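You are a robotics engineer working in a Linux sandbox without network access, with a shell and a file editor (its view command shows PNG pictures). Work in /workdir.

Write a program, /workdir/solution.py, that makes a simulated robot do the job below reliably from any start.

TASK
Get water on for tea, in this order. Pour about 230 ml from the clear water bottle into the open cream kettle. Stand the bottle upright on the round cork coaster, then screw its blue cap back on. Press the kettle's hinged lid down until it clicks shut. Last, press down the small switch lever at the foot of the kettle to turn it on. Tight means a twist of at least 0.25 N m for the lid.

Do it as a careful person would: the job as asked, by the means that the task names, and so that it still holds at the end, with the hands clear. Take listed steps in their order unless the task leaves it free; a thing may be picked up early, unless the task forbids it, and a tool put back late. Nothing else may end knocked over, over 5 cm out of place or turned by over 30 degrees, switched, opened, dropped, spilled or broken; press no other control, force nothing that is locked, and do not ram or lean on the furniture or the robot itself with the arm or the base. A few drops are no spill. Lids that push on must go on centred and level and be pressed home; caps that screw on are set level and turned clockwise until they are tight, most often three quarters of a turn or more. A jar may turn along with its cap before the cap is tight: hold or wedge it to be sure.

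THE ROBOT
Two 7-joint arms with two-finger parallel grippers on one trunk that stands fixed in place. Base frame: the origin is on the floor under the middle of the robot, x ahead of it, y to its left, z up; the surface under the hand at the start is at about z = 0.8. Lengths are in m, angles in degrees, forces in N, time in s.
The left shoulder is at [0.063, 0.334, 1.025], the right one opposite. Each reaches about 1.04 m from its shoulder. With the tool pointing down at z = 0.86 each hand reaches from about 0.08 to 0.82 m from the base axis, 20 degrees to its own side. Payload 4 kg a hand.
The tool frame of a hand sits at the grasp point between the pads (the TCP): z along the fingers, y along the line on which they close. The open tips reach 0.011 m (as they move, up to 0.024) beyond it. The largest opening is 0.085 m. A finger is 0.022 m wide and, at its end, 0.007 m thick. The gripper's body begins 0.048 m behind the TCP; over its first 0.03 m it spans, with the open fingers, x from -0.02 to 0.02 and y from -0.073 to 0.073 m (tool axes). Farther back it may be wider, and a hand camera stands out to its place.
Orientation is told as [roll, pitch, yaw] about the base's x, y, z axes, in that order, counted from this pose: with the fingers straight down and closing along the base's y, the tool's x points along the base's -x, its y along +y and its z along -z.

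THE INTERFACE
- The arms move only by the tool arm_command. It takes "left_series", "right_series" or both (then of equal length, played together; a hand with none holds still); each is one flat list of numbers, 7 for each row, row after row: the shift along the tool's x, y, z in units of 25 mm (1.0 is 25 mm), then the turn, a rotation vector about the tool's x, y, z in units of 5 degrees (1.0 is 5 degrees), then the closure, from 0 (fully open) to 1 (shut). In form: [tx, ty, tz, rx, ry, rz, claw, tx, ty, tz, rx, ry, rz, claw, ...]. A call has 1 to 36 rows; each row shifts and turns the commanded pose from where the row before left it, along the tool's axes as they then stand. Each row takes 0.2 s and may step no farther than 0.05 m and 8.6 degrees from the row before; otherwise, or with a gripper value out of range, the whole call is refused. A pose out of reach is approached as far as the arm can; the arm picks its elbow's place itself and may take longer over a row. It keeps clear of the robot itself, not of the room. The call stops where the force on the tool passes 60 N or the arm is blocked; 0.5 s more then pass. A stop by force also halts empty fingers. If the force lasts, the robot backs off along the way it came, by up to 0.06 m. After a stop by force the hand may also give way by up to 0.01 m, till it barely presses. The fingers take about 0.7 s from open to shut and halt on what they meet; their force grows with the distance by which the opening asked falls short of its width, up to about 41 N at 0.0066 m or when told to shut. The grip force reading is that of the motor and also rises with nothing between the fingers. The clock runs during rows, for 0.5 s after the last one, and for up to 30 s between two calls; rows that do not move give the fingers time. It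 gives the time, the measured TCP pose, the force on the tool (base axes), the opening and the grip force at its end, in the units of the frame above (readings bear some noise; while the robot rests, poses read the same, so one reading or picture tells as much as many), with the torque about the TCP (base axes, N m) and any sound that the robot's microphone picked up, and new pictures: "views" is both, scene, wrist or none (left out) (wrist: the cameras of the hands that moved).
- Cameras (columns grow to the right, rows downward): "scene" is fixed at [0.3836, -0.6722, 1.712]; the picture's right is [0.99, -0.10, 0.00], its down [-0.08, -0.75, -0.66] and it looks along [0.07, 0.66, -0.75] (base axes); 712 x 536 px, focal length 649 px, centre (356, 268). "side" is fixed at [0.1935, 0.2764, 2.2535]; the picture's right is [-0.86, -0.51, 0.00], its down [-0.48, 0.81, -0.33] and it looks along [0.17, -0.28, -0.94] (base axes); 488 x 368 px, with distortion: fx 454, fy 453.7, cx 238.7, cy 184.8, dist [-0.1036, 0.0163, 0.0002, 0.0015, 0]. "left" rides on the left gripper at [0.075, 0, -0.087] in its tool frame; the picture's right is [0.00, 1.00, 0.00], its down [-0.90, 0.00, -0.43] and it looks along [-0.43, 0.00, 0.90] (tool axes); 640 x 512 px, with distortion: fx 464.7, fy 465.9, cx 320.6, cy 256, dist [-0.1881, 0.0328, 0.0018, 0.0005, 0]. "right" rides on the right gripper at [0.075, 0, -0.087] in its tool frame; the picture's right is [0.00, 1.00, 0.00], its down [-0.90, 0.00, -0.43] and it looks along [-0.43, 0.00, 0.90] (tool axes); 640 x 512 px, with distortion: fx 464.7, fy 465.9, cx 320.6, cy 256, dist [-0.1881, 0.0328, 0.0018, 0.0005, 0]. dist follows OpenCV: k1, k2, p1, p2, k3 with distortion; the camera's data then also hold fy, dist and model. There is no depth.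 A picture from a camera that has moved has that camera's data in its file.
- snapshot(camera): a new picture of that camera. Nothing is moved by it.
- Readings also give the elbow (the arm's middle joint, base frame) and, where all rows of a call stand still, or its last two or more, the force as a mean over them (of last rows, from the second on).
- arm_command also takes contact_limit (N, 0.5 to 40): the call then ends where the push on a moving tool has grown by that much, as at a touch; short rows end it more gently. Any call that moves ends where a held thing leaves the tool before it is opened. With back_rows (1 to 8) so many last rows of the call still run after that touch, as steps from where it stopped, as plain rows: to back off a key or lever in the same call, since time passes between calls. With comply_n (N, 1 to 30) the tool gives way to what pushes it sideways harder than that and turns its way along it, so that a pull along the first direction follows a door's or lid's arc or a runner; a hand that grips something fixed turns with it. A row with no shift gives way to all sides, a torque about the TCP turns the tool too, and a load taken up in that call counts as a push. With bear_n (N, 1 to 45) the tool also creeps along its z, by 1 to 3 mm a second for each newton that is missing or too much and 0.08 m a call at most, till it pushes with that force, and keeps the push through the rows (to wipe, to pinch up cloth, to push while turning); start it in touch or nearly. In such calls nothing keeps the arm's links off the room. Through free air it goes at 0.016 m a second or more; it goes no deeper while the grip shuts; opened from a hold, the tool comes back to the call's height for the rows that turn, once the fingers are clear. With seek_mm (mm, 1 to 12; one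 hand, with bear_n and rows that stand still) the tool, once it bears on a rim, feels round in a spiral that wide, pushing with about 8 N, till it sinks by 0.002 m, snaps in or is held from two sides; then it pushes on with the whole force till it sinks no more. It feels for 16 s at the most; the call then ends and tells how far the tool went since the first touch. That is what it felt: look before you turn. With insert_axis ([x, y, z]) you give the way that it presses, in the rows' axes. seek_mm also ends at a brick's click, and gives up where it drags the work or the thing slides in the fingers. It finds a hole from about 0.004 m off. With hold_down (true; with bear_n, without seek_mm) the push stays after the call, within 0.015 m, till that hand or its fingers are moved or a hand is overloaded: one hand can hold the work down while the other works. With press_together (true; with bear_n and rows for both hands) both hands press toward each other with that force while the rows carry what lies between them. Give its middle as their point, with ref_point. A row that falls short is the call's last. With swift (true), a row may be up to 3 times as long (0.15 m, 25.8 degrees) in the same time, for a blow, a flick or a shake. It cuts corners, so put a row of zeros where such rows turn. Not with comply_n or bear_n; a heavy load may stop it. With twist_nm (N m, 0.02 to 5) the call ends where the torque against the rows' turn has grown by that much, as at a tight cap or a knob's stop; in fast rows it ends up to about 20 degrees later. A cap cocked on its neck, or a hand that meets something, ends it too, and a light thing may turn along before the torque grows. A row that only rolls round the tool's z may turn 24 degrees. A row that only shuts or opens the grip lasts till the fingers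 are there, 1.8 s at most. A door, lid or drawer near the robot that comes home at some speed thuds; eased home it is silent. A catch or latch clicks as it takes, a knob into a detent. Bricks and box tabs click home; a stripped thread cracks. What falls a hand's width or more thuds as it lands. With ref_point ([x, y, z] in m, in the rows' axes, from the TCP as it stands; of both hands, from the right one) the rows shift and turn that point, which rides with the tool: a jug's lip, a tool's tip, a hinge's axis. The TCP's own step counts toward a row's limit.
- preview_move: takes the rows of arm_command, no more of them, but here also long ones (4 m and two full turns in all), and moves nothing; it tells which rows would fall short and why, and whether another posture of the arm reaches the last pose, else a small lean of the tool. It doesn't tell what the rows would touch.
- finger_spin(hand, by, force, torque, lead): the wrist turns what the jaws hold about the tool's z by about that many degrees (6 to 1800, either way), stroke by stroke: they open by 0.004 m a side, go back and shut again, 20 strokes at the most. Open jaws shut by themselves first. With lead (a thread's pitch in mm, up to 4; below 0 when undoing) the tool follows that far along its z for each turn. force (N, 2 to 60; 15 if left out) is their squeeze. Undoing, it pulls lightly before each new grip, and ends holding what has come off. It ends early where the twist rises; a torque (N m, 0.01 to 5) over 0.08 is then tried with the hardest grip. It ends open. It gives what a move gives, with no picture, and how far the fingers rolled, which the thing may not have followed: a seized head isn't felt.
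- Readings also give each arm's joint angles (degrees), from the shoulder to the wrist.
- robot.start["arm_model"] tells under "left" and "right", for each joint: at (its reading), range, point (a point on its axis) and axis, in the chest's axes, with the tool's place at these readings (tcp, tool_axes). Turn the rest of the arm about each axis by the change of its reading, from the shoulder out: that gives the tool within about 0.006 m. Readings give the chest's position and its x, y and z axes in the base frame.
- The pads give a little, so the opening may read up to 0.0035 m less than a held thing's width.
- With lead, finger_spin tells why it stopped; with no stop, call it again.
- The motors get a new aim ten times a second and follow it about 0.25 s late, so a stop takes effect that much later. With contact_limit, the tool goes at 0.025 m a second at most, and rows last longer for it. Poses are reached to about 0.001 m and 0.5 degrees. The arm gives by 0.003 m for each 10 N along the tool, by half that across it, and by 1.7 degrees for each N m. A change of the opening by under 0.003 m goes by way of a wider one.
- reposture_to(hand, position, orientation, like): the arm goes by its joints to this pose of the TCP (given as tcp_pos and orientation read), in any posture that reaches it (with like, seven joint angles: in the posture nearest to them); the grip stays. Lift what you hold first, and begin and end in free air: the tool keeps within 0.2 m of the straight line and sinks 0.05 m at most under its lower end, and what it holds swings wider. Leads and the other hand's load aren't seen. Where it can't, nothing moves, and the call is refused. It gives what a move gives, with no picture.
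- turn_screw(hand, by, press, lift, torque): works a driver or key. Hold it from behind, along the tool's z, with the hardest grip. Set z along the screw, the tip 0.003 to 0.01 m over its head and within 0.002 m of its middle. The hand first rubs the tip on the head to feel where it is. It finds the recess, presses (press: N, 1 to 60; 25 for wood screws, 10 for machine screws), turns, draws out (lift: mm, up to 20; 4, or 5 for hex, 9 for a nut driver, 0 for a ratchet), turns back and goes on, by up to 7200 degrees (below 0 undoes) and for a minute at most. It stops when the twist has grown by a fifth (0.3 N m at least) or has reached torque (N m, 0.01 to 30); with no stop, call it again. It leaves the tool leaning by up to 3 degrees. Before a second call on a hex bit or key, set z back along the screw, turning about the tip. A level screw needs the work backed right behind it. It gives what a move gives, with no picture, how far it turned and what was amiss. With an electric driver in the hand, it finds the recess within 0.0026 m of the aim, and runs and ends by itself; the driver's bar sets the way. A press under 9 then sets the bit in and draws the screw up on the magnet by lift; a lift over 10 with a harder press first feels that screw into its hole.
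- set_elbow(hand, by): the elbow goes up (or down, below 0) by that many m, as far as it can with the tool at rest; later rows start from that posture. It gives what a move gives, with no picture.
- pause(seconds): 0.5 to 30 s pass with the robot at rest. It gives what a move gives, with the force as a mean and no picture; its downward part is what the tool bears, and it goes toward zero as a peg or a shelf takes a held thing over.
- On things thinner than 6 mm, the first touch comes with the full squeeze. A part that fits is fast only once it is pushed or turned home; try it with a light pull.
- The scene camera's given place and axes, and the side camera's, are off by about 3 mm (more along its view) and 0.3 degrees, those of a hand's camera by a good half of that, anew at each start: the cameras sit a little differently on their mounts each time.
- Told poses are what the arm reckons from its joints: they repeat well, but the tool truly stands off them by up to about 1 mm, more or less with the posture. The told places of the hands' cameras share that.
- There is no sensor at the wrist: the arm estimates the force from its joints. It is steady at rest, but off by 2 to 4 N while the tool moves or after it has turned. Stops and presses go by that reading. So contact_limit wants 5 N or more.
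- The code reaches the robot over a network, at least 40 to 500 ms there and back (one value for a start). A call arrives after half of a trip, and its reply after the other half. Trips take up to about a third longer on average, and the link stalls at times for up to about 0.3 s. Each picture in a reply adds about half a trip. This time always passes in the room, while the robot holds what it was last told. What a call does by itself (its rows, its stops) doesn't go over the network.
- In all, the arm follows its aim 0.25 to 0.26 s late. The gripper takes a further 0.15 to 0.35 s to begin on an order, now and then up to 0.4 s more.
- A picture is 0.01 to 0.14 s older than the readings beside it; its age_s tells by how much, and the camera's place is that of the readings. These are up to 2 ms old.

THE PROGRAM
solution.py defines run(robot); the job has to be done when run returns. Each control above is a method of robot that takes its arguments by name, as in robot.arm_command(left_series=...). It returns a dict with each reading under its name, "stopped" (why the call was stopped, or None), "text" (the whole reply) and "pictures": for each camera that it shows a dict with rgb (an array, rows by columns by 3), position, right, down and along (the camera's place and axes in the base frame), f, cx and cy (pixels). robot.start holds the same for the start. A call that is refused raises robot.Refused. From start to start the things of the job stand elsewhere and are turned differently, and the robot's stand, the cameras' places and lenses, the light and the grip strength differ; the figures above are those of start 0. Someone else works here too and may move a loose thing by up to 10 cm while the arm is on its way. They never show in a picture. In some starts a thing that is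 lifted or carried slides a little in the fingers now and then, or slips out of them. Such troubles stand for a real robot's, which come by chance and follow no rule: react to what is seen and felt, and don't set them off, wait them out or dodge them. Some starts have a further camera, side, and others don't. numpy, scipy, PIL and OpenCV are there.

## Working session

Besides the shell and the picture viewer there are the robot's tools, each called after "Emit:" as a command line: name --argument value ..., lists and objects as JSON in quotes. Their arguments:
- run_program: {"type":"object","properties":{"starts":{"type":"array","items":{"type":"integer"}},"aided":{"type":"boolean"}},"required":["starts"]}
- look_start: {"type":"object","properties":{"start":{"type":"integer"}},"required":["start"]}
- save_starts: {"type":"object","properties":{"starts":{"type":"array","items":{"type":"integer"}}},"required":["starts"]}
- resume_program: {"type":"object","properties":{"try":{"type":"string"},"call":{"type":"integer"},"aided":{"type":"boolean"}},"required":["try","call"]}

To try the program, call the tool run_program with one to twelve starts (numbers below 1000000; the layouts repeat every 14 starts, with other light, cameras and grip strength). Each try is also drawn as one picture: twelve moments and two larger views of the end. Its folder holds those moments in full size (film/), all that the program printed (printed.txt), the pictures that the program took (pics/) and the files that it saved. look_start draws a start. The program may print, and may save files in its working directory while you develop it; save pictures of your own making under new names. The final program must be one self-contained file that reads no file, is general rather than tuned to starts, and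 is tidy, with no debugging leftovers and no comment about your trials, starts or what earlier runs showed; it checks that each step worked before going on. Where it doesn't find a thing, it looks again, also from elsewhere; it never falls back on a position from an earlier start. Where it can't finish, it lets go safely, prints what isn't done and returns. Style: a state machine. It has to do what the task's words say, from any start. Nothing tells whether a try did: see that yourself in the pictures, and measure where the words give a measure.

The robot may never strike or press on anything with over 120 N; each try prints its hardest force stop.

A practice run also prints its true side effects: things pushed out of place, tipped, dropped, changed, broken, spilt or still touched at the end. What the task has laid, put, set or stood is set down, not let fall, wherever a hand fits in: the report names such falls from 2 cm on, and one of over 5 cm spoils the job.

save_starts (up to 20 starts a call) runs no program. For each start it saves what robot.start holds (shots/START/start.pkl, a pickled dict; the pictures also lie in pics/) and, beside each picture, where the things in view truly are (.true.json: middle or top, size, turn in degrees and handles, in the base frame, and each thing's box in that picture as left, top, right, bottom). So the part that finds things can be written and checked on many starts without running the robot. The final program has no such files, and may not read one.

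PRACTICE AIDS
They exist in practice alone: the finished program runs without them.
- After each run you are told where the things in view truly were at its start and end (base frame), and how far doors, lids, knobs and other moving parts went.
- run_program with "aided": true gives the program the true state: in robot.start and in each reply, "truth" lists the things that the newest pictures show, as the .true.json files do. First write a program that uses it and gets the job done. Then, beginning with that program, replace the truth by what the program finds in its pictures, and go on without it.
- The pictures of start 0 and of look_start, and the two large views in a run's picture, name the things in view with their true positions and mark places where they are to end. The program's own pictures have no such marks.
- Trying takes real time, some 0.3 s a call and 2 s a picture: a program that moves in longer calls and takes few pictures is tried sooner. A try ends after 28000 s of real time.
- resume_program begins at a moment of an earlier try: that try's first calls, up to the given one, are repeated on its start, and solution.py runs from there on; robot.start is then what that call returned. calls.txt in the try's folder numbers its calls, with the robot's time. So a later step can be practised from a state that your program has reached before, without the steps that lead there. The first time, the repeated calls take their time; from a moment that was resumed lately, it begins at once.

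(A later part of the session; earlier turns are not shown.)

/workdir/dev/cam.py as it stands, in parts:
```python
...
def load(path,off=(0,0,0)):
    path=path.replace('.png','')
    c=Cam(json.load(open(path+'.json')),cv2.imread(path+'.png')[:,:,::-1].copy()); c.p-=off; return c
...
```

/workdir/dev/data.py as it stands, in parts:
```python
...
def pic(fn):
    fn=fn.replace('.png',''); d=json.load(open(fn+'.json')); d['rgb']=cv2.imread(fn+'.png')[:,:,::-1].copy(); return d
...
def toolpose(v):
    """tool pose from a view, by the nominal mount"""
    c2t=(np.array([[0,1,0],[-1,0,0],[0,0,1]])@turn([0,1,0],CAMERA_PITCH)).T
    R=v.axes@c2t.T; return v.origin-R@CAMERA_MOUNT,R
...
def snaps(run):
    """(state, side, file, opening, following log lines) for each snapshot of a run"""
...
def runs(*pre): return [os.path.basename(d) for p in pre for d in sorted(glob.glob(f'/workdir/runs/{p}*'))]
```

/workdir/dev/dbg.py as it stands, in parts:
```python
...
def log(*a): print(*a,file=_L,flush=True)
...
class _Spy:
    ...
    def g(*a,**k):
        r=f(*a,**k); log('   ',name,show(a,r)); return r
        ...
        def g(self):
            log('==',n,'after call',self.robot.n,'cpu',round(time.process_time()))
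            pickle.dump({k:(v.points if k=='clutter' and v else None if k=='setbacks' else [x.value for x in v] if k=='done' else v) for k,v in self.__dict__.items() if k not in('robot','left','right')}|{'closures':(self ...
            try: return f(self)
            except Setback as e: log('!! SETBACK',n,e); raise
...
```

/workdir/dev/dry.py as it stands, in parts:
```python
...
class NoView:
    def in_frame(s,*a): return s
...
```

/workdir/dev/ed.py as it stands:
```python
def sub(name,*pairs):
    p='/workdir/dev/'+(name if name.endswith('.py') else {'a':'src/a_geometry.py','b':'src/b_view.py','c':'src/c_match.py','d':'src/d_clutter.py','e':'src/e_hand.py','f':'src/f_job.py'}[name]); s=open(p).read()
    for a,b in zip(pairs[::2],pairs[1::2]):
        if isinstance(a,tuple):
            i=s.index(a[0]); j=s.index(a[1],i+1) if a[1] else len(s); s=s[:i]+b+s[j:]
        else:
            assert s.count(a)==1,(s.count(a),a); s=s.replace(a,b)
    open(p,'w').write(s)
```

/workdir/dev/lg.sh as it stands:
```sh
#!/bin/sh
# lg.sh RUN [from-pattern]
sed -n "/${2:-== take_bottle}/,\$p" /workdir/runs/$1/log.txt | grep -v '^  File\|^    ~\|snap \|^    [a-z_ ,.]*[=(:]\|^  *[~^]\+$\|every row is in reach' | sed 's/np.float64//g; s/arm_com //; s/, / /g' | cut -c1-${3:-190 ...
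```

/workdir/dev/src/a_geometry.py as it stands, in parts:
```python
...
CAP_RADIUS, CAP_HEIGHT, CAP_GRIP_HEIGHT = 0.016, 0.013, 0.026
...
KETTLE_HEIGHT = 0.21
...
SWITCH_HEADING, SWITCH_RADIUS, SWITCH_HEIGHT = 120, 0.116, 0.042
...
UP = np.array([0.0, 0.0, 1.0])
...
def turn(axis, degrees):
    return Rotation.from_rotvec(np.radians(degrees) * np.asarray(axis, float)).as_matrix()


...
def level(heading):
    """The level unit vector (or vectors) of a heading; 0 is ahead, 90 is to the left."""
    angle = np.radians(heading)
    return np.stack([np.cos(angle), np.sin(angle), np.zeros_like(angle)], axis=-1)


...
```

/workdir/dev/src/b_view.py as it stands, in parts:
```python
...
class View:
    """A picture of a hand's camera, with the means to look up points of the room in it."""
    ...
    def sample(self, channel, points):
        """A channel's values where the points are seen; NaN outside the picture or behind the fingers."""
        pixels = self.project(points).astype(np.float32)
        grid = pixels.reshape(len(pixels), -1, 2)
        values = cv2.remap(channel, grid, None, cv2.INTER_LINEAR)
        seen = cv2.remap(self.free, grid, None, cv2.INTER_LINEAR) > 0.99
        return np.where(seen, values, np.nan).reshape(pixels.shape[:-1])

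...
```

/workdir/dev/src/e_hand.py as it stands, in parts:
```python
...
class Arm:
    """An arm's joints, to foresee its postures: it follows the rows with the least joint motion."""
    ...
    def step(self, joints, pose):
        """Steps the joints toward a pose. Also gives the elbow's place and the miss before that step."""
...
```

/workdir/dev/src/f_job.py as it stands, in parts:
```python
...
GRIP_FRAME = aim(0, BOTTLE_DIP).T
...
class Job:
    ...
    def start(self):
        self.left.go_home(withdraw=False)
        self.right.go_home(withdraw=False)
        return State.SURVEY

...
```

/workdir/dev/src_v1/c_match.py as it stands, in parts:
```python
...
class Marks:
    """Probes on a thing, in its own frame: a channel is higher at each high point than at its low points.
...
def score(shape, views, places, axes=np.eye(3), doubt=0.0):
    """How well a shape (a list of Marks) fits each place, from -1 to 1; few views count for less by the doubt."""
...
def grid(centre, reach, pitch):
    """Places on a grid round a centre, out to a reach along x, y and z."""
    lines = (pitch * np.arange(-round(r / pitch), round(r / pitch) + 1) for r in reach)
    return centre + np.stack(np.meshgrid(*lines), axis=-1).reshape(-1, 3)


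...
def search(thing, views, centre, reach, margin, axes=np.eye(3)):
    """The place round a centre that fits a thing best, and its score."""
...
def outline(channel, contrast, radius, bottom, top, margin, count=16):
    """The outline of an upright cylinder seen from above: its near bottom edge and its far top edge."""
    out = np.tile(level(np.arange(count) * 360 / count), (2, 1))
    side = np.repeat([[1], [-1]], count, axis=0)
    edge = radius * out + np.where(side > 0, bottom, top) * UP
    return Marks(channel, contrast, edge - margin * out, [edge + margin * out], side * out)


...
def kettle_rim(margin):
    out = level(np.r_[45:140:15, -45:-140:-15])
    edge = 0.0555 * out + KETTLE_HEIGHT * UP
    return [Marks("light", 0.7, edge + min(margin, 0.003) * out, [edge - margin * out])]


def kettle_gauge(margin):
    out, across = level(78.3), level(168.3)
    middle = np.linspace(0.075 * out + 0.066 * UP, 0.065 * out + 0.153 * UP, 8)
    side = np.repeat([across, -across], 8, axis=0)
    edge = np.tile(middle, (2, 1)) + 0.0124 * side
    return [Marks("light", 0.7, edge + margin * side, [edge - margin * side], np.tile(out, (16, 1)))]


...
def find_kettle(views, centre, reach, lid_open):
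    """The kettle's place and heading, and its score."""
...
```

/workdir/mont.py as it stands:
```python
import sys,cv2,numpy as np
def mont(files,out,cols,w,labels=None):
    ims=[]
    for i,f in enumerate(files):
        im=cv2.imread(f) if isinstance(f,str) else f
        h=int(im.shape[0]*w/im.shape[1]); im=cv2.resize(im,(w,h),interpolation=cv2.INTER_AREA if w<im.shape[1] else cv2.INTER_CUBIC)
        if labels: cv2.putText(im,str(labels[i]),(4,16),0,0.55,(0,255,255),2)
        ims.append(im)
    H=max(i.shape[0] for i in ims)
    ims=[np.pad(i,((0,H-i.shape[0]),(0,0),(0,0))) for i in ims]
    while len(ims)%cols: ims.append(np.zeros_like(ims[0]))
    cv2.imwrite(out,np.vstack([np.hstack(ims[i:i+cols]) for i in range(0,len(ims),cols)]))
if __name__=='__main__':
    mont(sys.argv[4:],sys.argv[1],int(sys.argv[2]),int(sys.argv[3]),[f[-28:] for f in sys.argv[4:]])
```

```bash
cd /workdir; python3 - <<'E'
import sys; sys.path.insert(0,'dev')
from ed import sub
sub('a','CAP_RADIUS, CAP_HEIGHT, CAP_GRIP_HEIGHT = 0.016, 0.013, 0.026','CAP_RADIUS, CAP_HEIGHT, CAP_GRIP_HEIGHT = 0.0153, 0.012, 0.026')
sub('c','outline("blue", 0.6, CAP_RADIUS, 0, CAP_HEIGHT, margin)','outline("blue", 0.5, CAP_RADIUS, 0, CAP_HEIGHT, margin)')
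E
dev/lg.sh 017_start21 "== screw_cap" 200 | grep -v "search\|look_at" | head -60; python3 - <<'E'
exec(open('/workdir/dev/data.py').read())
S=snaps('017_start21')[-9:]
print([(s['state'],s['side'],s['n']) for s in S])
ims=[cv2.resize(cv2.imread(s['file']),None,fx=.72,fy=.72,interpolation=cv2.INTER_AREA) for s in S]
cv2.imwrite('/workdir/v/a.png',np.vstack([np.hstack(ims[i:i+3]) for i in (0,3,6)]))
E
```

```text
== screw_cap after call 80 cpu 31
81 l t 192.4 [0.47 0.2993 1.0798] w 0.0316 q [11 14 10 85 -3 82 -91] F [2.6 1.8 0.4]  
82 r t 193.2 [0.4203 -0.3598 1.22] w 0.0852 q [3 -27 7 113 -1 44 5] F [-1.2 0.9 -0.1]  
    ranked [(50 82) (45 85) (55 80) (40 87) (60 75)]
83 r t 196.3 [0.3844 0.0003 1.2188] w 0.0852 q [44 -16 3 116 -22 22 26] F [-1.9 0.3 0.2]  
84 r t 200.6 [0.3866 0.2213 1.0168] w 0.0852 q [36 31 -42 114 126 37 -125] F [-1.4 0.9 1.2]  
      TRUTH lid0.03 [0.531 0.17 1.061] -> [0.471 0.297 1.06] 1
86 r t 202.7 [0.4344 0.2765 0.9765] w 0.0852 q [38 42 -39 103 129 37 -121] F [-1.3 0.9 0.0]  
88 r t 204.2 [0.4611 0.3094 0.9502] w 0.0852 q [40 48 -36 95 131 35 -120] F [-2.1 -0.5 0.2]  
90 r t 205.6 [0.4689 0.3188 0.9348] w 0.0852 q [38 58 -40 99 154 54 -135] F [-1.7 -0.3 1.5]  
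91 r t 207.5 [0.4695 0.3185 0.9339] w 0.0601 q [38 58 -40 99 154 54 -135] F [-2.7 -0.8 1.0]  
      TRUTH water bottle [0.473 0.321 0.912] -> [0.475 0.321 0.913] 0
93 r t 208.5 [0.4688 0.3182 0.9337] w 0.0601 q [38 58 -40 100 154 54 -135] F [-1.5 -0.6 0.9]  
95 l t 210.0 [0.474 0.3263 1.0564] w 0.0316 q [9 15 11 88 -3 78 -88] F [1.7 0.7 0.3]  
96 l t 210.8 [0.4743 0.3237 1.0568] w 0.0316 q [8 15 11 88 -3 78 -88] F [1.9 0.9 0.3]  
97 l t 211.5 [0.4742 0.3246 1.0569] w 0.0316 q [9 15 11 88 -2 78 -88] F [1.8 1.1 0.2]  
      TRUTH lid0.03 [0.47 0.297 1.06] -> [0.474 0.322 1.038] 1
99 l t 214.4 [0.4741 0.325 1.04] w 0.0316 q [9 15 11 90 -3 75 -88] F [0.0 1.6 -0.4] {'contact_limit': 5} ["stopped in row 11 (left hand): the force on the tool changed by as much as was asked; the com
100 l t 231.6 [0.479 0.3246 1.0386] w 0.0316 q [9 16 11 89 -3 75 -88] F [-2.1 2.5 6.3] {'bear_n': 8 'seek_mm': 5} ['the left tool went since the first touch: [0.0048 -0.0001 0.0006]']
      TRUTH water bottle [0.474 0.321 0.913] -> [0.476 0.321 0.913] 2
      TRUTH lid0.03 [0.474 0.322 1.038] -> [0.479 0.322 1.019] 1
103 finger_ l t 253.2 [0.476 0.3232 1.0342] w 0.0472 q [-39 26 -60 89 23 78 131] F [-1.0 1.2 0.2] {'by': 360 'force': 20 'torque': 0.5 'lead': 2.7} ['fingers rolled: 263.0' 'strokes: 3' 'stopped: the 
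104 l t 254.8 [0.476 0.3232 1.0342] w 0.0491 q [-39 26 -60 89 23 78 131] F [-1.1 1.1 0.0]  
105 l t 256.2 [0.4758 0.3225 1.08] w 0.0491 q [-39 24 -61 82 22 86 133] F [-1.1 1.0 -1.1]  
      TRUTH water bottle [0.476 0.321 0.913] -> [0.474 0.322 0.913] 1
      TRUTH lid0.03 [0.479 0.322 1.019] -> [0.475 0.323 1.016] 1
107 r t 257.7 [0.4682 0.3186 0.934] w 0.0848 q [38 58 -41 100 154 54 -135] F [-0.7 0.0 0.4]  
108 r t 259.5 [0.4239 0.2657 0.9738] w 0.0848 q [36 49 -44 112 151 59 -137] F [-1.0 0.7 -1.2]  
      TRUTH water bottle [0.474 0.322 0.913] -> [0.472 0.321 0.912] 0
      TRUTH lid0.03 [0.475 0.323 1.016] -> [0.472 0.321 1.016] 0
110 l t 262.0 [0.42 0.3234 1.2192] w 0.0491 q [-43 16 -64 65 15 108 138] F [-0.4 -0.5 0.6]  
111 repostu l t 270.2 [0.4199 0.5401 1.2204] w 0.0491 q [-12 -20 12 110 12 40 -11] F [0.9 0.3 -3.2]  
112 r t 273.2 [0.3498 0.1786 1.2198] w 0.0848 q [22 5 -52 111 104 24 -109] F [-1.4 0.4 -0.4]  
113 repostu r t 279.8 [0.4194 -0.36 1.2199] w 0.0848 q [3 -27 7 114 -1 43 6] F [-1.8 0.8 -0.9]  
== shut_lid after call 113 cpu 32
114 r t 281.2 [0.3821 -0.329 1.1853] w 0.0848 q [29 -37 31 122 -8 43 33] F [-0.7 0.4 0.1]  
116 r t 282.9 [0.3644 -0.2344 1.185] w 0.0848 q [-20 -40 -29 121 -7 42 -14] F [-1.5 -0.4 0.4]  
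118 r t 285.0 [0.3649 -0.2343 1.1858] w 0.0 q [-20 -40 -29 121 -7 42 -14] F [-2.5 -0.1 0.2]  
    ranked [(-40 28) (-20 28) (-60 27)]
119 r t 287.4 [0.4206 -0.3529 1.22] w 0.0 q [24 -4 47 84 -24 90 71] F [-3.1 0.9 -1.7]  
120 r t 289.2 [0.5398 -0.3528 1.1485] w 0.0 q [17 16 50 81 -40 85 83] F [-2.5 1.1 -0.5]  
121 r t 294.4 [0.5419 -0.2235 1.0775] w 0.0 q [35 14 46 96 -38 64 72] F [-1.2 0.3 -0.6]  ['heard: click']
122 r t 295.4 [0.5482 -0.241 1.0815] w 0.0 q [32 14 46 94 -38 66 74] F [-1.3 2.2 -1.4]  
123 r t 298.2 [0.5479 -0.2408 1.0682] w 0.0 q [31 15 45 96 -40 64 76] F [-1.3 -1.1 2.2] {'contact_limit': 10} ["stopped in row 11 (right hand): the force on the tool changed by as much as was asked; t
124 r t 299.4 [0.5486 -0.2402 1.1083] w 0.0 q [32 14 45 90 -36 70 70] F [-1.1 -1.0 -0.7]  
125 r t 302.0 [0.4189 -0.2399 1.2192] w 0.0 q [41 -10 37 88 -14 79 46] F [-0.5 -0.2 -1.1]  
126 repostu r t 304.7 [0.4195 -0.3597 1.2204] w 0.0 q [3 -27 8 113 -1 44 5] F [-0.5 -0.5 1.3]  
== switch_on after call 126 cpu 33
127 r t 306.5 [0.4196 -0.3597 1.2204] w 0.0852 q [3 -27 8 113 -1 44 5] F [-0.4 -0.5 1.2]  
128 r t 307.9 [0.3804 -0.3298 1.1846] w 0.0852 q [30 -38 31 122 -7 43 33] F [0.6 -2.1 2.4]  
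      TRUTH kettle lid [0.55 -0.305 1.072] -> [0.551 -0.256 1.015] 
130 r t 309.6 [0.364 -0.2347 1.1861] w 0.0852 q [-20 -40 -29 121 -6 42 -15] F [-0.2 -3.6 1.2]  
132 r t 311.8 [0.3639 -0.2342 1.1858] w 0.0 q [-20 -40 -29 121 -6 42 -15] F [-0.4 -2.7 1.5]  
133 r t 314.3 [0.4257 -0.3299 1.1499] w 0.0 q [28 -5 48 97 -24 78 75] F [-2.2 -0.8 0.1]  
134 r t 315.1 [0.4256 -0.3306 1.1381] w 0.0 q [28 -5 47 99 -24 76 76] F [-0.4 -1.2 0.0]  
136 r t 318.8 [0.4453 -0.3067 0.8754] w 0.0 q [14 24 41 130 -66 47 129] F [-0.1 -1.1 1.1]  
137 r t 321.6 [0.4451 -0.3069 0.8558] w 0.0 q [12 27 39 131 -72 46 135] F [-0.9 -0.4 0.9] {'contact_limit': 8} ['heard: click']
138 r t 324.0 [0.4247 -0.331 1.1387] w 0.0 q [24 -4 45 99 -25 76 77] F [0.0 -1.0 -1.6]  
      TRUTH kettle switch [0.453 -0.308 0.838] -> [0.454 -0.307 0.828] 
140 r t 325.9 [0.421 -0.3312 1.2203] w 0.0 q [24 -5 44 85 -24 89 70] F [0.1 0.3 -2.8]  
[('screw_cap', 'right', 102), ('screw_cap', 'left', 106), ('screw_cap', 'right', 109), ('shut_lid', 'right', 115), ('shut_lid', 'right', 117), ('switch_on', 'right', 129), ('switch_on', 'right', 131), ('switch_on', 'right', 135), ('switch_on', 'right', 139)]
```

View /workdir/v/a.png

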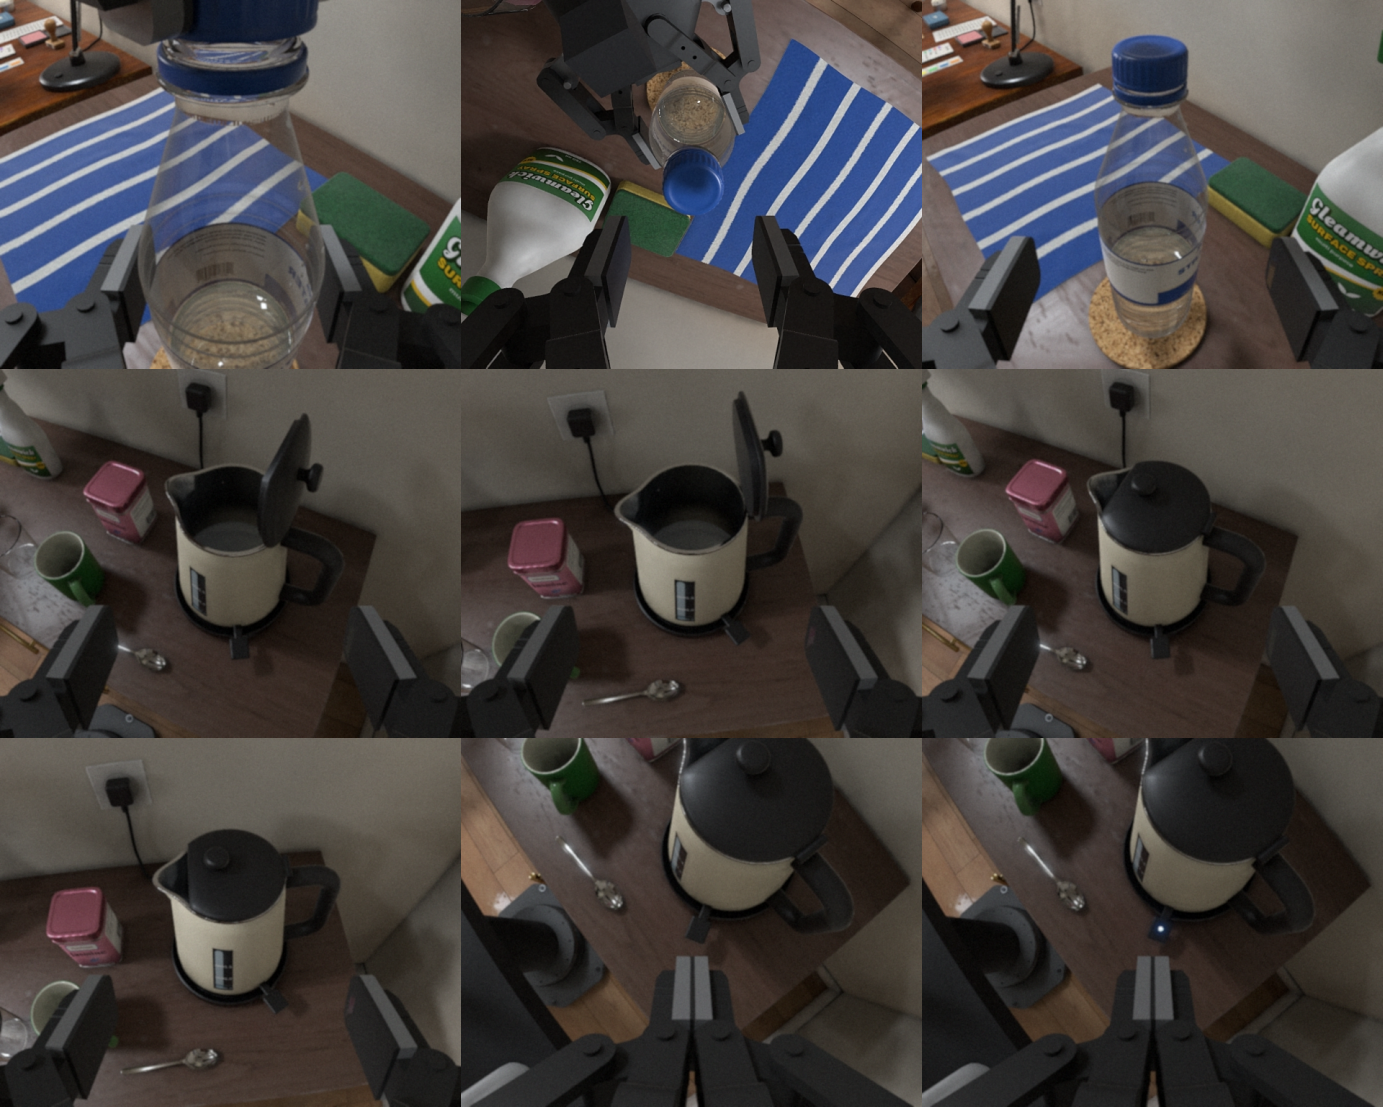

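```bash
cd /workdir; for s in 22 23 24 25; do echo "## $s"; dev/lg.sh 017_start$s "== screw_cap" 120 | sed '/finger_/q' | grep -v "ranked" | sed 's/ q \[.*//' | tail -n +8 | grep -v "^[0-9]* r t"; done
```

```text
## 22
    search ring_shape [0.4547 0.2717 1.007 ] fit 0.93 d [0. 0. 0.]
    search ring_shape [0.4547 0.2715 1.007 ] fit 0.92 d [ 0.  -0.2  0. ]
    search ring_shape [0.4572 0.2718 1.007 ] fit 0.76 d [2.5 0.3 0. ]
    search cap_shape [0.4521 0.2506 1.0536] fit 0.89 d [0.5 0.9 0. ]
    look_at_held_cap [-0.0001  0.0008  0.0266]
    search ring_shape [0.4551 0.2714 1.007 ] fit 0.78 d [ 0.4 -0.1  0. ]
95 l t 227.7 [0.4545 0.2715 1.0563] w 0.0317
96 l t 228.6 [0.4545 0.2711 1.0577] w 0.0317
97 l t 229.6 [0.4543 0.272 1.0576] w 0.0317
      TRUTH lid0.03 [0.451 0.251 1.06] -> [0.454 0.272 1.037] 1
    search cap_shape [0.4545 0.2716 1.031 ] fit 0.74 d [-0.6 -0.4  0. ]
    look_at_held_cap [-0.0005  0.0002  0.0266]
99 l t 232.5 [0.4546 0.2718 1.0458] w 0.0317
100 l t 238.6 [0.4533 0.2698 1.0391] w 0.0317
      TRUTH lid0.03 [0.454 0.272 1.037] -> [0.453 0.27 1.019] 0
103 finger_ l t 267.9 [0.4533 0.2695 1.0362] w 0.0472
## 23
    search ring_shape [0.5343 0.2927 1.007 ] fit 0.89 d [0.1 0.  0. ]
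    search ring_shape [0.5342 0.2927 1.007 ] fit 0.88 d [-0.1  0.   0. ]
    search ring_shape [0.5341 0.2934 1.007 ] fit 0.75 d [-0.2  0.7  0. ]
    search cap_shape [0.5338 0.2684 1.0539] fit 0.89 d [0.9 1.  0. ]
    look_at_held_cap [0.0006 0.0028 0.026 ]
    search ring_shape [0.5341 0.2934 1.007 ] fit 0.75 d [-0.2  0.7  0. ]
125 l t 261.6 [0.5317 0.2931 1.057] w 0.0316
      TRUTH lid0.03 [0.531 0.269 1.061] -> [0.531 0.294 1.037] 0
    search cap_shape [0.5335 0.2933 1.031 ] fit 0.77 d [-1.1 -0.4  0. ]
    look_at_held_cap [0.0002 0.0017 0.026 ]
127 l t 264.3 [0.5319 0.2925 1.0451] w 0.0316
128 l t 272.3 [0.5313 0.288 1.0383] w 0.0316
      TRUTH lid0.03 [0.531 0.294 1.037] -> [0.531 0.29 1.019] 0
131 finger_ l t 292.1 [0.5312 0.2887 1.0361] w 0.0475
## 24
    search ring_shape [0.6057 0.3591 1.007 ] fit 0.95 d [-0.2 -0.1  0. ]
    search ring_shape [0.6059 0.359  1.007 ] fit 0.96 d [ 0.1 -0.2  0. ]
    search ring_shape [0.6071 0.3591 1.007 ] fit 0.79 d [1.2 0.2 0. ]
    search cap_shape [0.6076 0.3349 1.0531] fit 0.79 d [ 0.2 -0.1  0. ]
    look_at_held_cap [-0.0016  0.0017  0.0266]
    search ring_shape [0.6071 0.3591 1.007 ] fit 0.80 d [1.2 0.2 0. ]
143 l t 313.4 [0.6049 0.3609 1.0581] w 0.0313
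      TRUTH lid0.03 [0.606 0.335 1.06] -> [0.605 0.359 1.038] 0
    search cap_shape [0.6078 0.3603 1.0315] fit 0.78 d [1. 1. 0.]
    look_at_held_cap [-0.0006  0.0027  0.0266]
145 l t 316.1 [0.6059 0.3608 1.0454] w 0.0313
146 l t 321.5 [0.6046 0.3581 1.039] w 0.0313
      TRUTH lid0.03 [0.605 0.359 1.038] -> [0.604 0.356 1.019] 0
149 finger_ l t 350.8 [0.6046 0.3553 1.0365] w 0.0473
## 25
    search ring_shape [0.4475 0.2852 1.007 ] fit 0.90 d [0. 0. 0.]
    search ring_shape [0.4473 0.2854 1.007 ] fit 0.93 d [-0.2  0.1  0. ]
    search ring_shape [0.4475 0.2863 1.007 ] fit 0.76 d [0.2 0.9 0. ]
    search cap_shape [0.4451 0.2617 1.0536] fit 0.71 d [ 1.7 -1.6  0. ]
    look_at_held_cap [-0.0019 -0.0008  0.0266]
    search ring_shape [0.4473 0.2864 1.007 ] fit 0.77 d [0.1 1.1 0. ]
151 l t 382.0 [0.4488 0.2887 1.0573] w 0.0315
      TRUTH lid0.03 [0.446 0.264 1.06] -> [0.448 0.288 1.037] 0
    search cap_shape [0.4489 0.2886 1.0307] fit 0.58 d [1.  1.7 0. ]
    look_at_held_cap [-0.0001  0.0002  0.0266]
153 l t 385.2 [0.4485 0.2882 1.0454] w 0.0315
154 l t 390.9 [0.4462 0.2869 1.0392] w 0.0315
      TRUTH lid0.03 [0.448 0.288 1.037] -> [0.446 0.287 1.019] 1
157 finger_ l t 421.3 [0.4466 0.2863 1.0364] w 0.0471
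```

```bash
cd /workdir; cat > dev/t26.py <<'E'
exec(open('/workdir/dev/data.py').read())
st=pickle.load(open('/workdir/shots/0/start.pkl','rb'))
arms={s[0]:Arm(st,s) for s in('left','right')}
for r in runs('016','017'):
    best={}
    for l in open(f'/workdir/runs/{r}/log.txt'):
        m=re.match(r'(\d+) \w+ ([lr]) t [\d.]+ (\[.*?\]) w [\d.]+ q (\[.*?\])',l)
        if m:
            q=np.array(eval(m[4]),float); e=arms[m[2]].step(q,(np.zeros(3),np.eye(3)))[1]; d=np.hypot(*e[:2])
            if d<best.get(m[2],(9,))[0]: best[m[2]]=(round(d,3),m[1],e.round(2))
            if 'blocked' in l: print('   blocked',m[1],e.round(3))
    print(r,best)
E
python3 dev/t26.py; python3 mont.py v/a.png 2 1400 start0/pics/000_scene.png start0/pics/000_side.png; grep -h "search water_shape" runs/01[4-7]*/log.txt | awk '{print $5,$6,$7}' | tr '\n' ';'
```

```text
016_start14 {'l': (np.float64(0.309), '180', array([-0.07,  0.3 ,  1.42])), 'r': (np.float64(0.104), '153', array([ 0.1 , -0.  ,  1.28]))}
016_start15 {'l': (np.float64(0.309), '413', array([-0.07,  0.3 ,  1.42])), 'r': (np.float64(0.138), '27', array([ 0.13, -0.05,  1.33]))}
016_start16 {'l': (np.float64(0.306), '82', array([-0.07,  0.3 ,  1.42])), 'r': (np.float64(0.058), '43', array([ 0.04, -0.04,  1.33]))}
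016_start17 {'l': (np.float64(0.306), '180', array([-0.07,  0.3 ,  1.42])), 'r': (np.float64(0.07), '85', array([ 0.06, -0.04,  1.33]))}
016_start18 {'l': (np.float64(0.306), '131', array([-0.07,  0.3 ,  1.42])), 'r': (np.float64(0.076), '105', array([-0.04,  0.06,  1.14]))}
016_start19 {'l': (np.float64(0.309), '273', array([-0.07,  0.3 ,  1.42])), 'r': (np.float64(0.139), '180', array([ 0.09, -0.1 ,  1.38]))}
017_start20 {'l': (np.float64(0.309), '79', array([-0.07,  0.3 ,  1.42])), 'r': (np.float64(0.118), '41', array([ 0.08, -0.09,  1.37]))}
017_start21 {'l': (np.float64(0.309), '24', array([-0.07,  0.3 ,  1.42])), 'r': (np.float64(0.072), '27', array([ 0.05, -0.06,  1.34]))}
017_start22 {'l': (np.float64(0.309), '24', array([-0.07,  0.3 ,  1.42])), 'r': (np.float64(0.059), '108', array([ 0.04, -0.04,  1.33]))}
017_start23 {'l': (np.float64(0.309), '51', array([-0.07,  0.3 ,  1.42])), 'r': (np.float64(0.112), '86', array([ 0.1 , -0.06,  1.34]))}
017_start24 {'l': (np.float64(0.309), '24', array([-0.07,  0.3 ,  1.42])), 'r': (np.float64(0.181), '59', array([ 0.17, -0.05,  1.32]))}
   blocked 56 [ 0.043 -0.015  1.303]
   blocked 58 [ 0.033 -0.046  1.335]
017_start25 {'l': (np.float64(0.309), '24', array([-0.07,  0.3 ,  1.42])), 'r': (np.float64(0.046), '57', array([ 0.04, -0.01,  1.3 ]))}
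-0.0336 0.9381] fit;0.0012 -0.0817] fit;0.9394] fit 0.53;0.0013 -0.0831] fit;-0.0337 0.9382] fit;0.94 ] fit;0.0007 -0.0825] fit;-0.0329 0.9389] fit;0. -0.08 ];0.9381] fit 0.64;-0.0006 -0.0799] fit;0.9382] fit 0.67;-0.0001 0.0058] fit;0.9416] fit 0.60;-0.002 -0.0849] fit;0.9364] fit 0.57;0.0008 -0.0808] fit;0.9374] fit 0.74;0.0008 -0.0829] fit;0.9409] fit 0.62;0.0003 -0.0902] fit;-0.006 0.9443] fit;-0.0005 -0.0709] fit;0.9395] fit 0.60;-0.0008 -0.0826] fit;0.9409] fit 0.65;0.002 -0.075 ];0.9426] fit 0.69;0.0013 -0.0796] fit;-0.0377 0.9351] fit;0.0012 -0.0897] fit;
```

View /workdir/v/a.png

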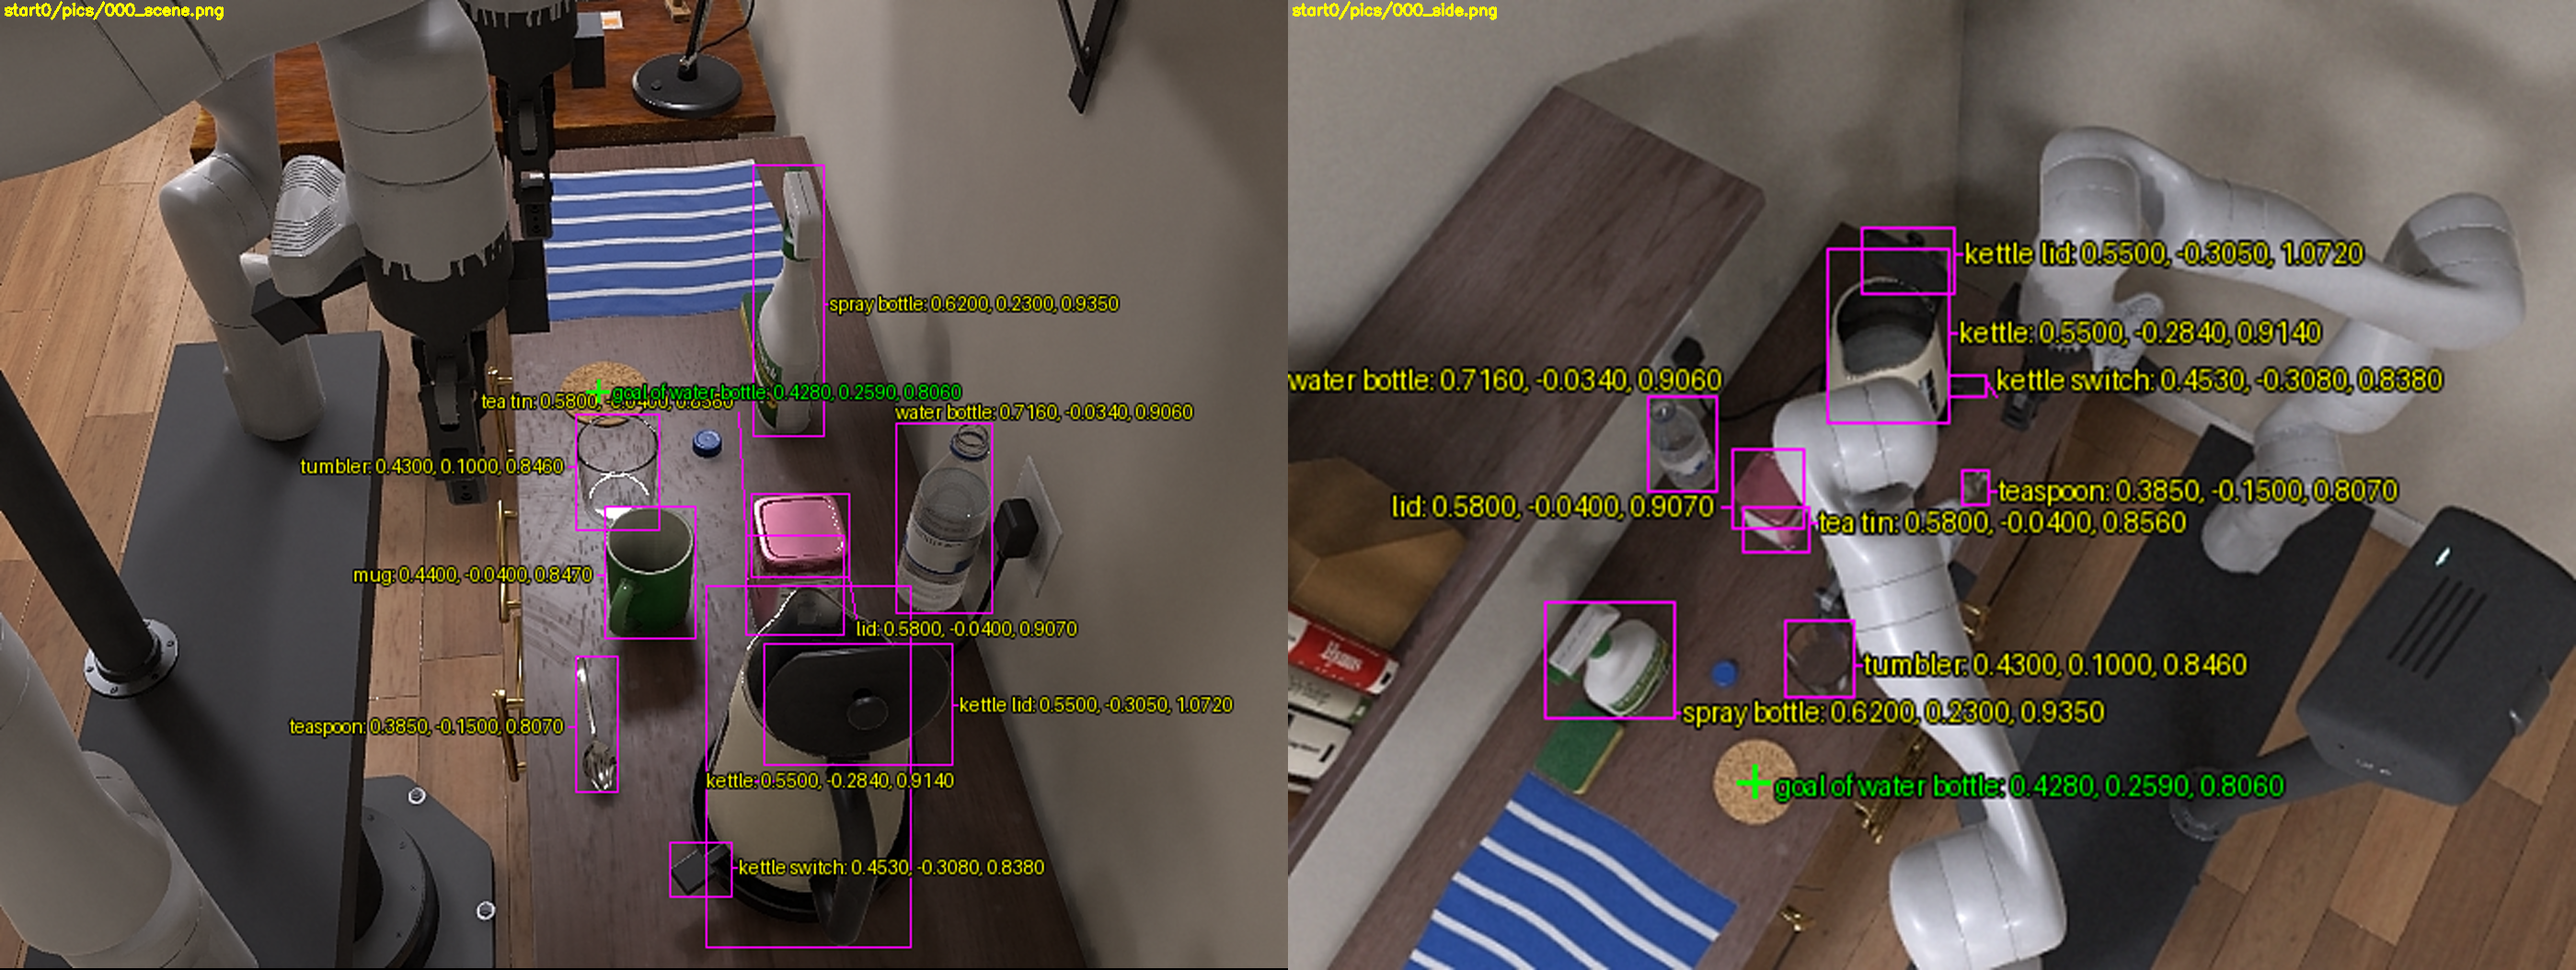

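```bash
cd /workdir; cat > dev/t27.py <<'E'
exec(open('/workdir/dev/data.py').read())
for r in runs('014','015','016','017'):
    S=snaps(r); T=[s for s in S if s['state']=='take_bottle'][:3]
    if len(T)<3: continue
    o=[]
    for s in T:
        m=re.search(r'ring_shape \[(.*?)\]',s['after'])
        if not m: continue
        ring=np.array(m[1].split(),float); v=View(pic(s['file']),.085)
        w,f=search(water_shape,[v],ring-[0,0,.1],(0,0,.06),.001)
        w2,f2=search(water_shape,[v],ring-[0,0,.1],(.002,.002,.06),.001)
        o.append('%.1f (%.2f) %.1f (%.2f)'%((w[2]-.8)*1000,f,(w2[2]-.8)*1000,f2))
    H=[s for s in S if s['state'] in('take_bottle','pour') and .05<s['w']<.07][:4]; o2=[]
    for s in H:
        m=re.search(r'ring_shape \[(.*?)\]',s['after'])
        if not m: continue
        ring=np.array(m[1].split(),float); v=View(pic(s['file']),s['w']); p,R=toolpose(v); v=v.in_frame(p,R@GRIP_FRAME)
        w,f=search(water_shape,[v],ring-[0,0,.11],(0,0,.06),.001)
        o2.append('%.1f (%.2f)'%((w[2]-ring[2]+.201)*1000,f))
    print(r[4:],' | '.join(o),' || ',' '.join(o2))
E
python3 dev/t27.py
```

```text
start0 141.1 (0.74) 137.4 (0.78) | 141.8 (0.72) 137.3 (0.74) | 141.1 (0.55) 137.6 (0.69)  ||  137.2 (0.61) 138.6 (0.52) 150.4 (0.44) 63.3 (0.49)
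start5 140.6 (0.51) 140.2 (0.51) | 141.8 (0.55) 138.7 (0.64) | 141.4 (0.46) 137.7 (0.60)  ||  149.4 (0.46) 149.7 (0.46) 135.9 (0.34) 62.2 (0.57)
start0 141.3 (0.77) 138.6 (0.80) | 141.3 (0.72) 143.2 (0.75) | 140.7 (0.53) 137.5 (0.69)  ||  
start5 140.5 (0.49) 142.0 (0.49) | 141.9 (0.58) 140.2 (0.60) | 141.5 (0.40) 136.6 (0.55)  ||  144.3 (0.45) 150.4 (0.34) 147.0 (0.31) 66.4 (0.43)
start14 141.3 (0.75) 138.1 (0.78) | 140.8 (0.70) 143.3 (0.75) | 141.6 (0.58) 138.6 (0.70)  ||  138.3 (0.46) 111.8 (0.37) 152.5 (0.40) 63.9 (0.53)
start15 141.3 (0.71) 137.9 (0.75) | 141.2 (0.71) 142.3 (0.76) | 140.1 (0.67) 140.7 (0.67)  ||  150.0 (0.41) 149.4 (0.49) 138.5 (0.29) 61.5 (0.75)
start16 140.6 (0.64) 134.9 (0.72) | 141.5 (0.72) 138.4 (0.76) | 140.7 (0.63) 136.1 (0.73)  ||  138.4 (0.63) 138.4 (0.63) 138.5 (0.57) 107.3 (0.22)
start17 141.2 (0.63) 140.2 (0.66) | 140.9 (0.65) 142.7 (0.66) | 139.0 (0.54) 135.8 (0.65)  ||  149.4 (0.42) 109.4 (0.32) 149.6 (0.38) 63.1 (0.61)
start18 141.5 (0.46) 134.6 (0.57) | 141.4 (0.47) 136.6 (0.68) | 83.9 (0.38) 66.5 (0.50)  ||  137.8 (0.62) 136.0 (0.65) 137.9 (0.42) 56.5 (0.56)
start19 141.6 (0.70) 136.7 (0.81) | 141.3 (0.79) 141.4 (0.80) | 146.0 (0.54) 136.2 (0.71)  ||  151.0 (0.48) 140.2 (0.59) 139.2 (0.51) 58.0 (0.78)
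start20 141.5 (0.63) 138.0 (0.64) | 141.3 (0.67) 141.1 (0.71) | 138.5 (0.72) 136.0 (0.74)  ||  137.6 (0.44) 145.5 (0.50) 144.6 (0.37) 148.4 (0.40)
start21 140.7 (0.63) 142.7 (0.63) | 140.9 (0.68) 145.0 (0.71) | 140.9 (0.63) 139.0 (0.66)  ||  137.8 (0.54) 89.5 (0.32) 141.0 (0.33) 71.2 (0.56)
start22 141.7 (0.58) 137.0 (0.61) | 140.7 (0.61) 139.2 (0.68) | 80.5 (0.41) 138.0 (0.64)  ||  150.9 (0.54) 151.7 (0.51) 147.6 (0.42) 63.2 (0.61)
start23 141.3 (0.68) 137.2 (0.74) | 141.3 (0.71) 140.9 (0.73) | 141.2 (0.61) 140.2 (0.64)  ||  145.9 (0.43) 138.4 (0.37) 142.6 (0.43) 71.9 (0.55)
start24 141.5 (0.75) 139.1 (0.77) | 141.9 (0.77) 140.1 (0.75) | 141.6 (0.54) 138.5 (0.60)  ||  148.1 (0.49) 148.1 (0.41) 139.8 (0.35) 65.9 (0.58)
start25 141.0 (0.70) 139.7 (0.74) | 142.4 (0.61) 141.4 (0.66) | 134.0 (0.60) 135.4 (0.64)  ||  145.8 (0.53) 142.5 (0.45) 151.1 (0.38) 149.2 (0.37)
```

```bash
cd /workdir; cat > dev/t28.py <<'E'
exec(open('/workdir/dev/data.py').read())
def kettle_of(r):
    m=re.search(r'find_kettle \(array\((\[.*?\])\), np.float64\((.*?)\)',open(f'/workdir/runs/{r}/log.txt').read()); return np.array(eval(m[1])),float(m[2])
def top(rad): return lambda m:[outline("light",-.7,rad,KETTLE_HEIGHT,KETTLE_HEIGHT,m,24)]
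def band(m=0):
    out=level(np.r_[45:140:10,-45:-140:-10])
    return [Marks('light',.7,.059*out+.21*UP,[.05*out+.21*UP])]
for r in runs('017'):
    S=snaps(r); k,h=kettle_of(r); A=turn(UP,h)
    for st in('survey','shut_lid','switch_on'):
        V=[View(pic(s['file']),s['w']) for s in S if s['state']==st][:10 if st=='survey' else 2]
        if not V: continue
        k2,h2,f=find_kettle(V,k,(.02,.02,0),st!='switch_on'); A=turn(UP,h2)
        print(r[4:],st,k2[:2],h2,round(f,2),'| open %.2f shut %.2f rim %.2f band %.2f'%tuple(score(x,V,k2,A)[0] for x in(top(.0555)(.002),top(.063)(.002),kettle_rim(.003),band())),'gauge %.2f'%score(kettle_gauge(.003),V,k2,A)[0])
    W=[s for s in S if s['state']=='switch_on'][2:]
    for s in W:
        v=View(pic(s['file']),0); p=k2+A@(SWITCH_RADIUS*level(SWITCH_HEADING)+SWITCH_HEIGHT*UP); g=grid(p,(.02,.02,0),.001)[None]
        b=v.sample(v.blue,g); l=v.sample(v.light,g); print('    lamp blue %.2f light %.2f'%(np.nanmax(b)-np.nanmedian(b),np.nanmax(l)-np.nanmedian(l)),g[0,np.nanargmax(b)]-p)
    C=[s for s in S if s['state']=='screw_cap'][-2:]
    for s in C:
        v=View(pic(s['file']),s['w']); b=s['truth']['water bottle']; foot=np.array([*b[:2],.806])
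        c,f=search(cap_shape,[v],foot+.204*UP,(.02,.02,0),.003); rg,f2=search(ring_shape,[v],foot+.201*UP,(.02,.02,0),.003)
        print('    capped',s['side'],((c-foot)[:2]*1000).round(1),round(f,2),'ring',((rg-foot)[:2]*1000).round(1),round(f2,2))
    for s in [s for s in S if s['state']=='screw_cap'][:1]+[s for s in S if s['state']=='stand_bottle'][-2:-1]:
        v=View(pic(s['file']),s['w']); b=s['truth']['water bottle']; foot=np.array([*b[:2],.806])
        c,f=search(cap_shape,[v],foot+.204*UP,(.01,.01,0),.003); print('    open',s['state'],round(f,2))
E
python3 dev/t28.py; python3 - <<'E'
exec(open('/workdir/dev/data.py').read())
ims=[cv2.resize(cv2.imread([s for s in snaps(r) if s['state']=='pour'][0]['file']),None,fx=.6,fy=.6,interpolation=cv2.INTER_AREA) for r in runs('017')]
cv2.imwrite('/workdir/v/a.png',np.vstack([np.hstack(ims[i:i+3]) for i in (0,3)]))
E
```

```text
start20 survey [ 0.5992 -0.2041] 87.5 0.7 | open 0.52 shut -0.03 rim 0.75 band 0.80 gauge 0.88
    open stand_bottle 0.54
start21 survey [ 0.5502 -0.2506] 87.0 0.56 | open 0.54 shut 0.08 rim 0.66 band 0.70 gauge 0.56
start21 shut_lid [ 0.5485 -0.2506] 89.5 0.81 | open 0.70 shut -0.01 rim 0.84 band 0.81 gauge 0.81
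start21 switch_on [ 0.5487 -0.2525] 87.0 0.73 | open 0.16 shut 0.29 rim 0.23 band 0.32 gauge 0.80
    lamp blue 0.25 light 0.26 [0.02 0.02 0.  ]
    lamp blue 0.69 light 1.64 [0.011 0.004 0.   ]
    capped left [-1.7 -0.6] 0.77 ring [-12.3 -14.7] -0.11
    capped right [-2.8  1.9] 0.98 ring [ 14.7 -16.7] -0.12
    open screw_cap 0.38
    open stand_bottle 0.6
start22 survey [ 0.6018 -0.2025] 90.0 0.72 | open 0.54 shut -0.02 rim 0.81 band 0.86 gauge 0.76
start22 shut_lid [ 0.6027 -0.2016] 90.0 0.77 | open 0.64 shut 0.13 rim 0.80 band 0.79 gauge 0.96
start22 switch_on [ 0.604  -0.2012] 90.0 0.67 | open 0.06 shut 0.38 rim -0.01 band 0.14 gauge 0.91
    lamp blue 0.25 light 0.48 [0.017 0.02  0.   ]
    lamp blue 0.67 light 1.81 [0.004 0.007 0.   ]
    capped left [-0.1 -1.7] 1.0 ring [-14.6 -21.1] -0.1
    capped right [-2.  -2.4] 0.91 ring [-20.5 -21.3] -0.09
    open screw_cap 0.34
    open stand_bottle 0.51
start23 survey [ 0.6513 -0.2497] 89.5 0.42 | open 0.47 shut 0.13 rim 0.68 band 0.76 gauge 0.42
start23 shut_lid [ 0.6517 -0.252 ] 87.0 0.78 | open 0.60 shut -0.06 rim 0.82 band 0.77 gauge 0.86
start23 switch_on [ 0.6504 -0.2525] 87.0 0.77 | open 0.20 shut 0.12 rim 0.26 band 0.37 gauge 0.90
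    lamp blue 0.19 light 0.24 [ 0.016 -0.001  0.   ]
    lamp blue 0.67 light 1.73 [0.011 0.005 0.   ]
    capped left [-3.1 -1.4] 0.6 ring [3.8 5.8] 0.6
    capped right [-0.3  0. ] 0.92 ring [-20.   -1.1] -0.2
    open screw_cap 0.4
    open stand_bottle 0.62
start24 survey [ 0.649  -0.2025] 87.5 0.74 | open 0.53 shut 0.07 rim 0.70 band 0.75 gauge 0.85
start24 shut_lid [ 0.6492 -0.1996] 89.5 0.81 | open 0.63 shut -0.04 rim 0.82 band 0.80 gauge 0.92
start24 switch_on [ 0.6491 -0.2022] 87.0 0.77 | open 0.11 shut 0.23 rim 0.16 band 0.32 gauge 0.90
    lamp blue 0.19 light 0.27 [0.02 0.02 0.  ]
    lamp blue 0.73 light 1.58 [0.013 0.001 0.   ]
    capped left [ 2.2 -1.5] 1.0 ring [-2.4 17.3] -0.03
    capped right [-2.2 -0.6] 0.93 ring [17.4 -1.7] 0.08
    open screw_cap 0.51
    open stand_bottle 0.58
start25 survey [ 0.5503 -0.2512] 90.0 0.71 | open 0.55 shut -0.06 rim 0.77 band 0.82 gauge 0.86
start25 shut_lid [ 0.5499 -0.2511] 90.0 0.78 | open 0.63 shut 0.02 rim 0.83 band 0.81 gauge 0.84
start25 switch_on [ 0.5493 -0.2541] 87.5 0.73 | open 0.22 shut 0.18 rim 0.28 band 0.43 gauge 0.83
    lamp blue 0.20 light 0.28 [-0.004  0.003  0.   ]
    lamp blue 0.62 light 1.63 [0.003 0.004 0.   ]
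    capped left [-0.8  1.1] 1.0 ring [17.8 -5.8] 0.1
    capped right [-1.1 -0.7] 0.9 ring [ 15.2 -18.2] -0.1
    open screw_cap 0.31
    open stand_bottle 0.65
```

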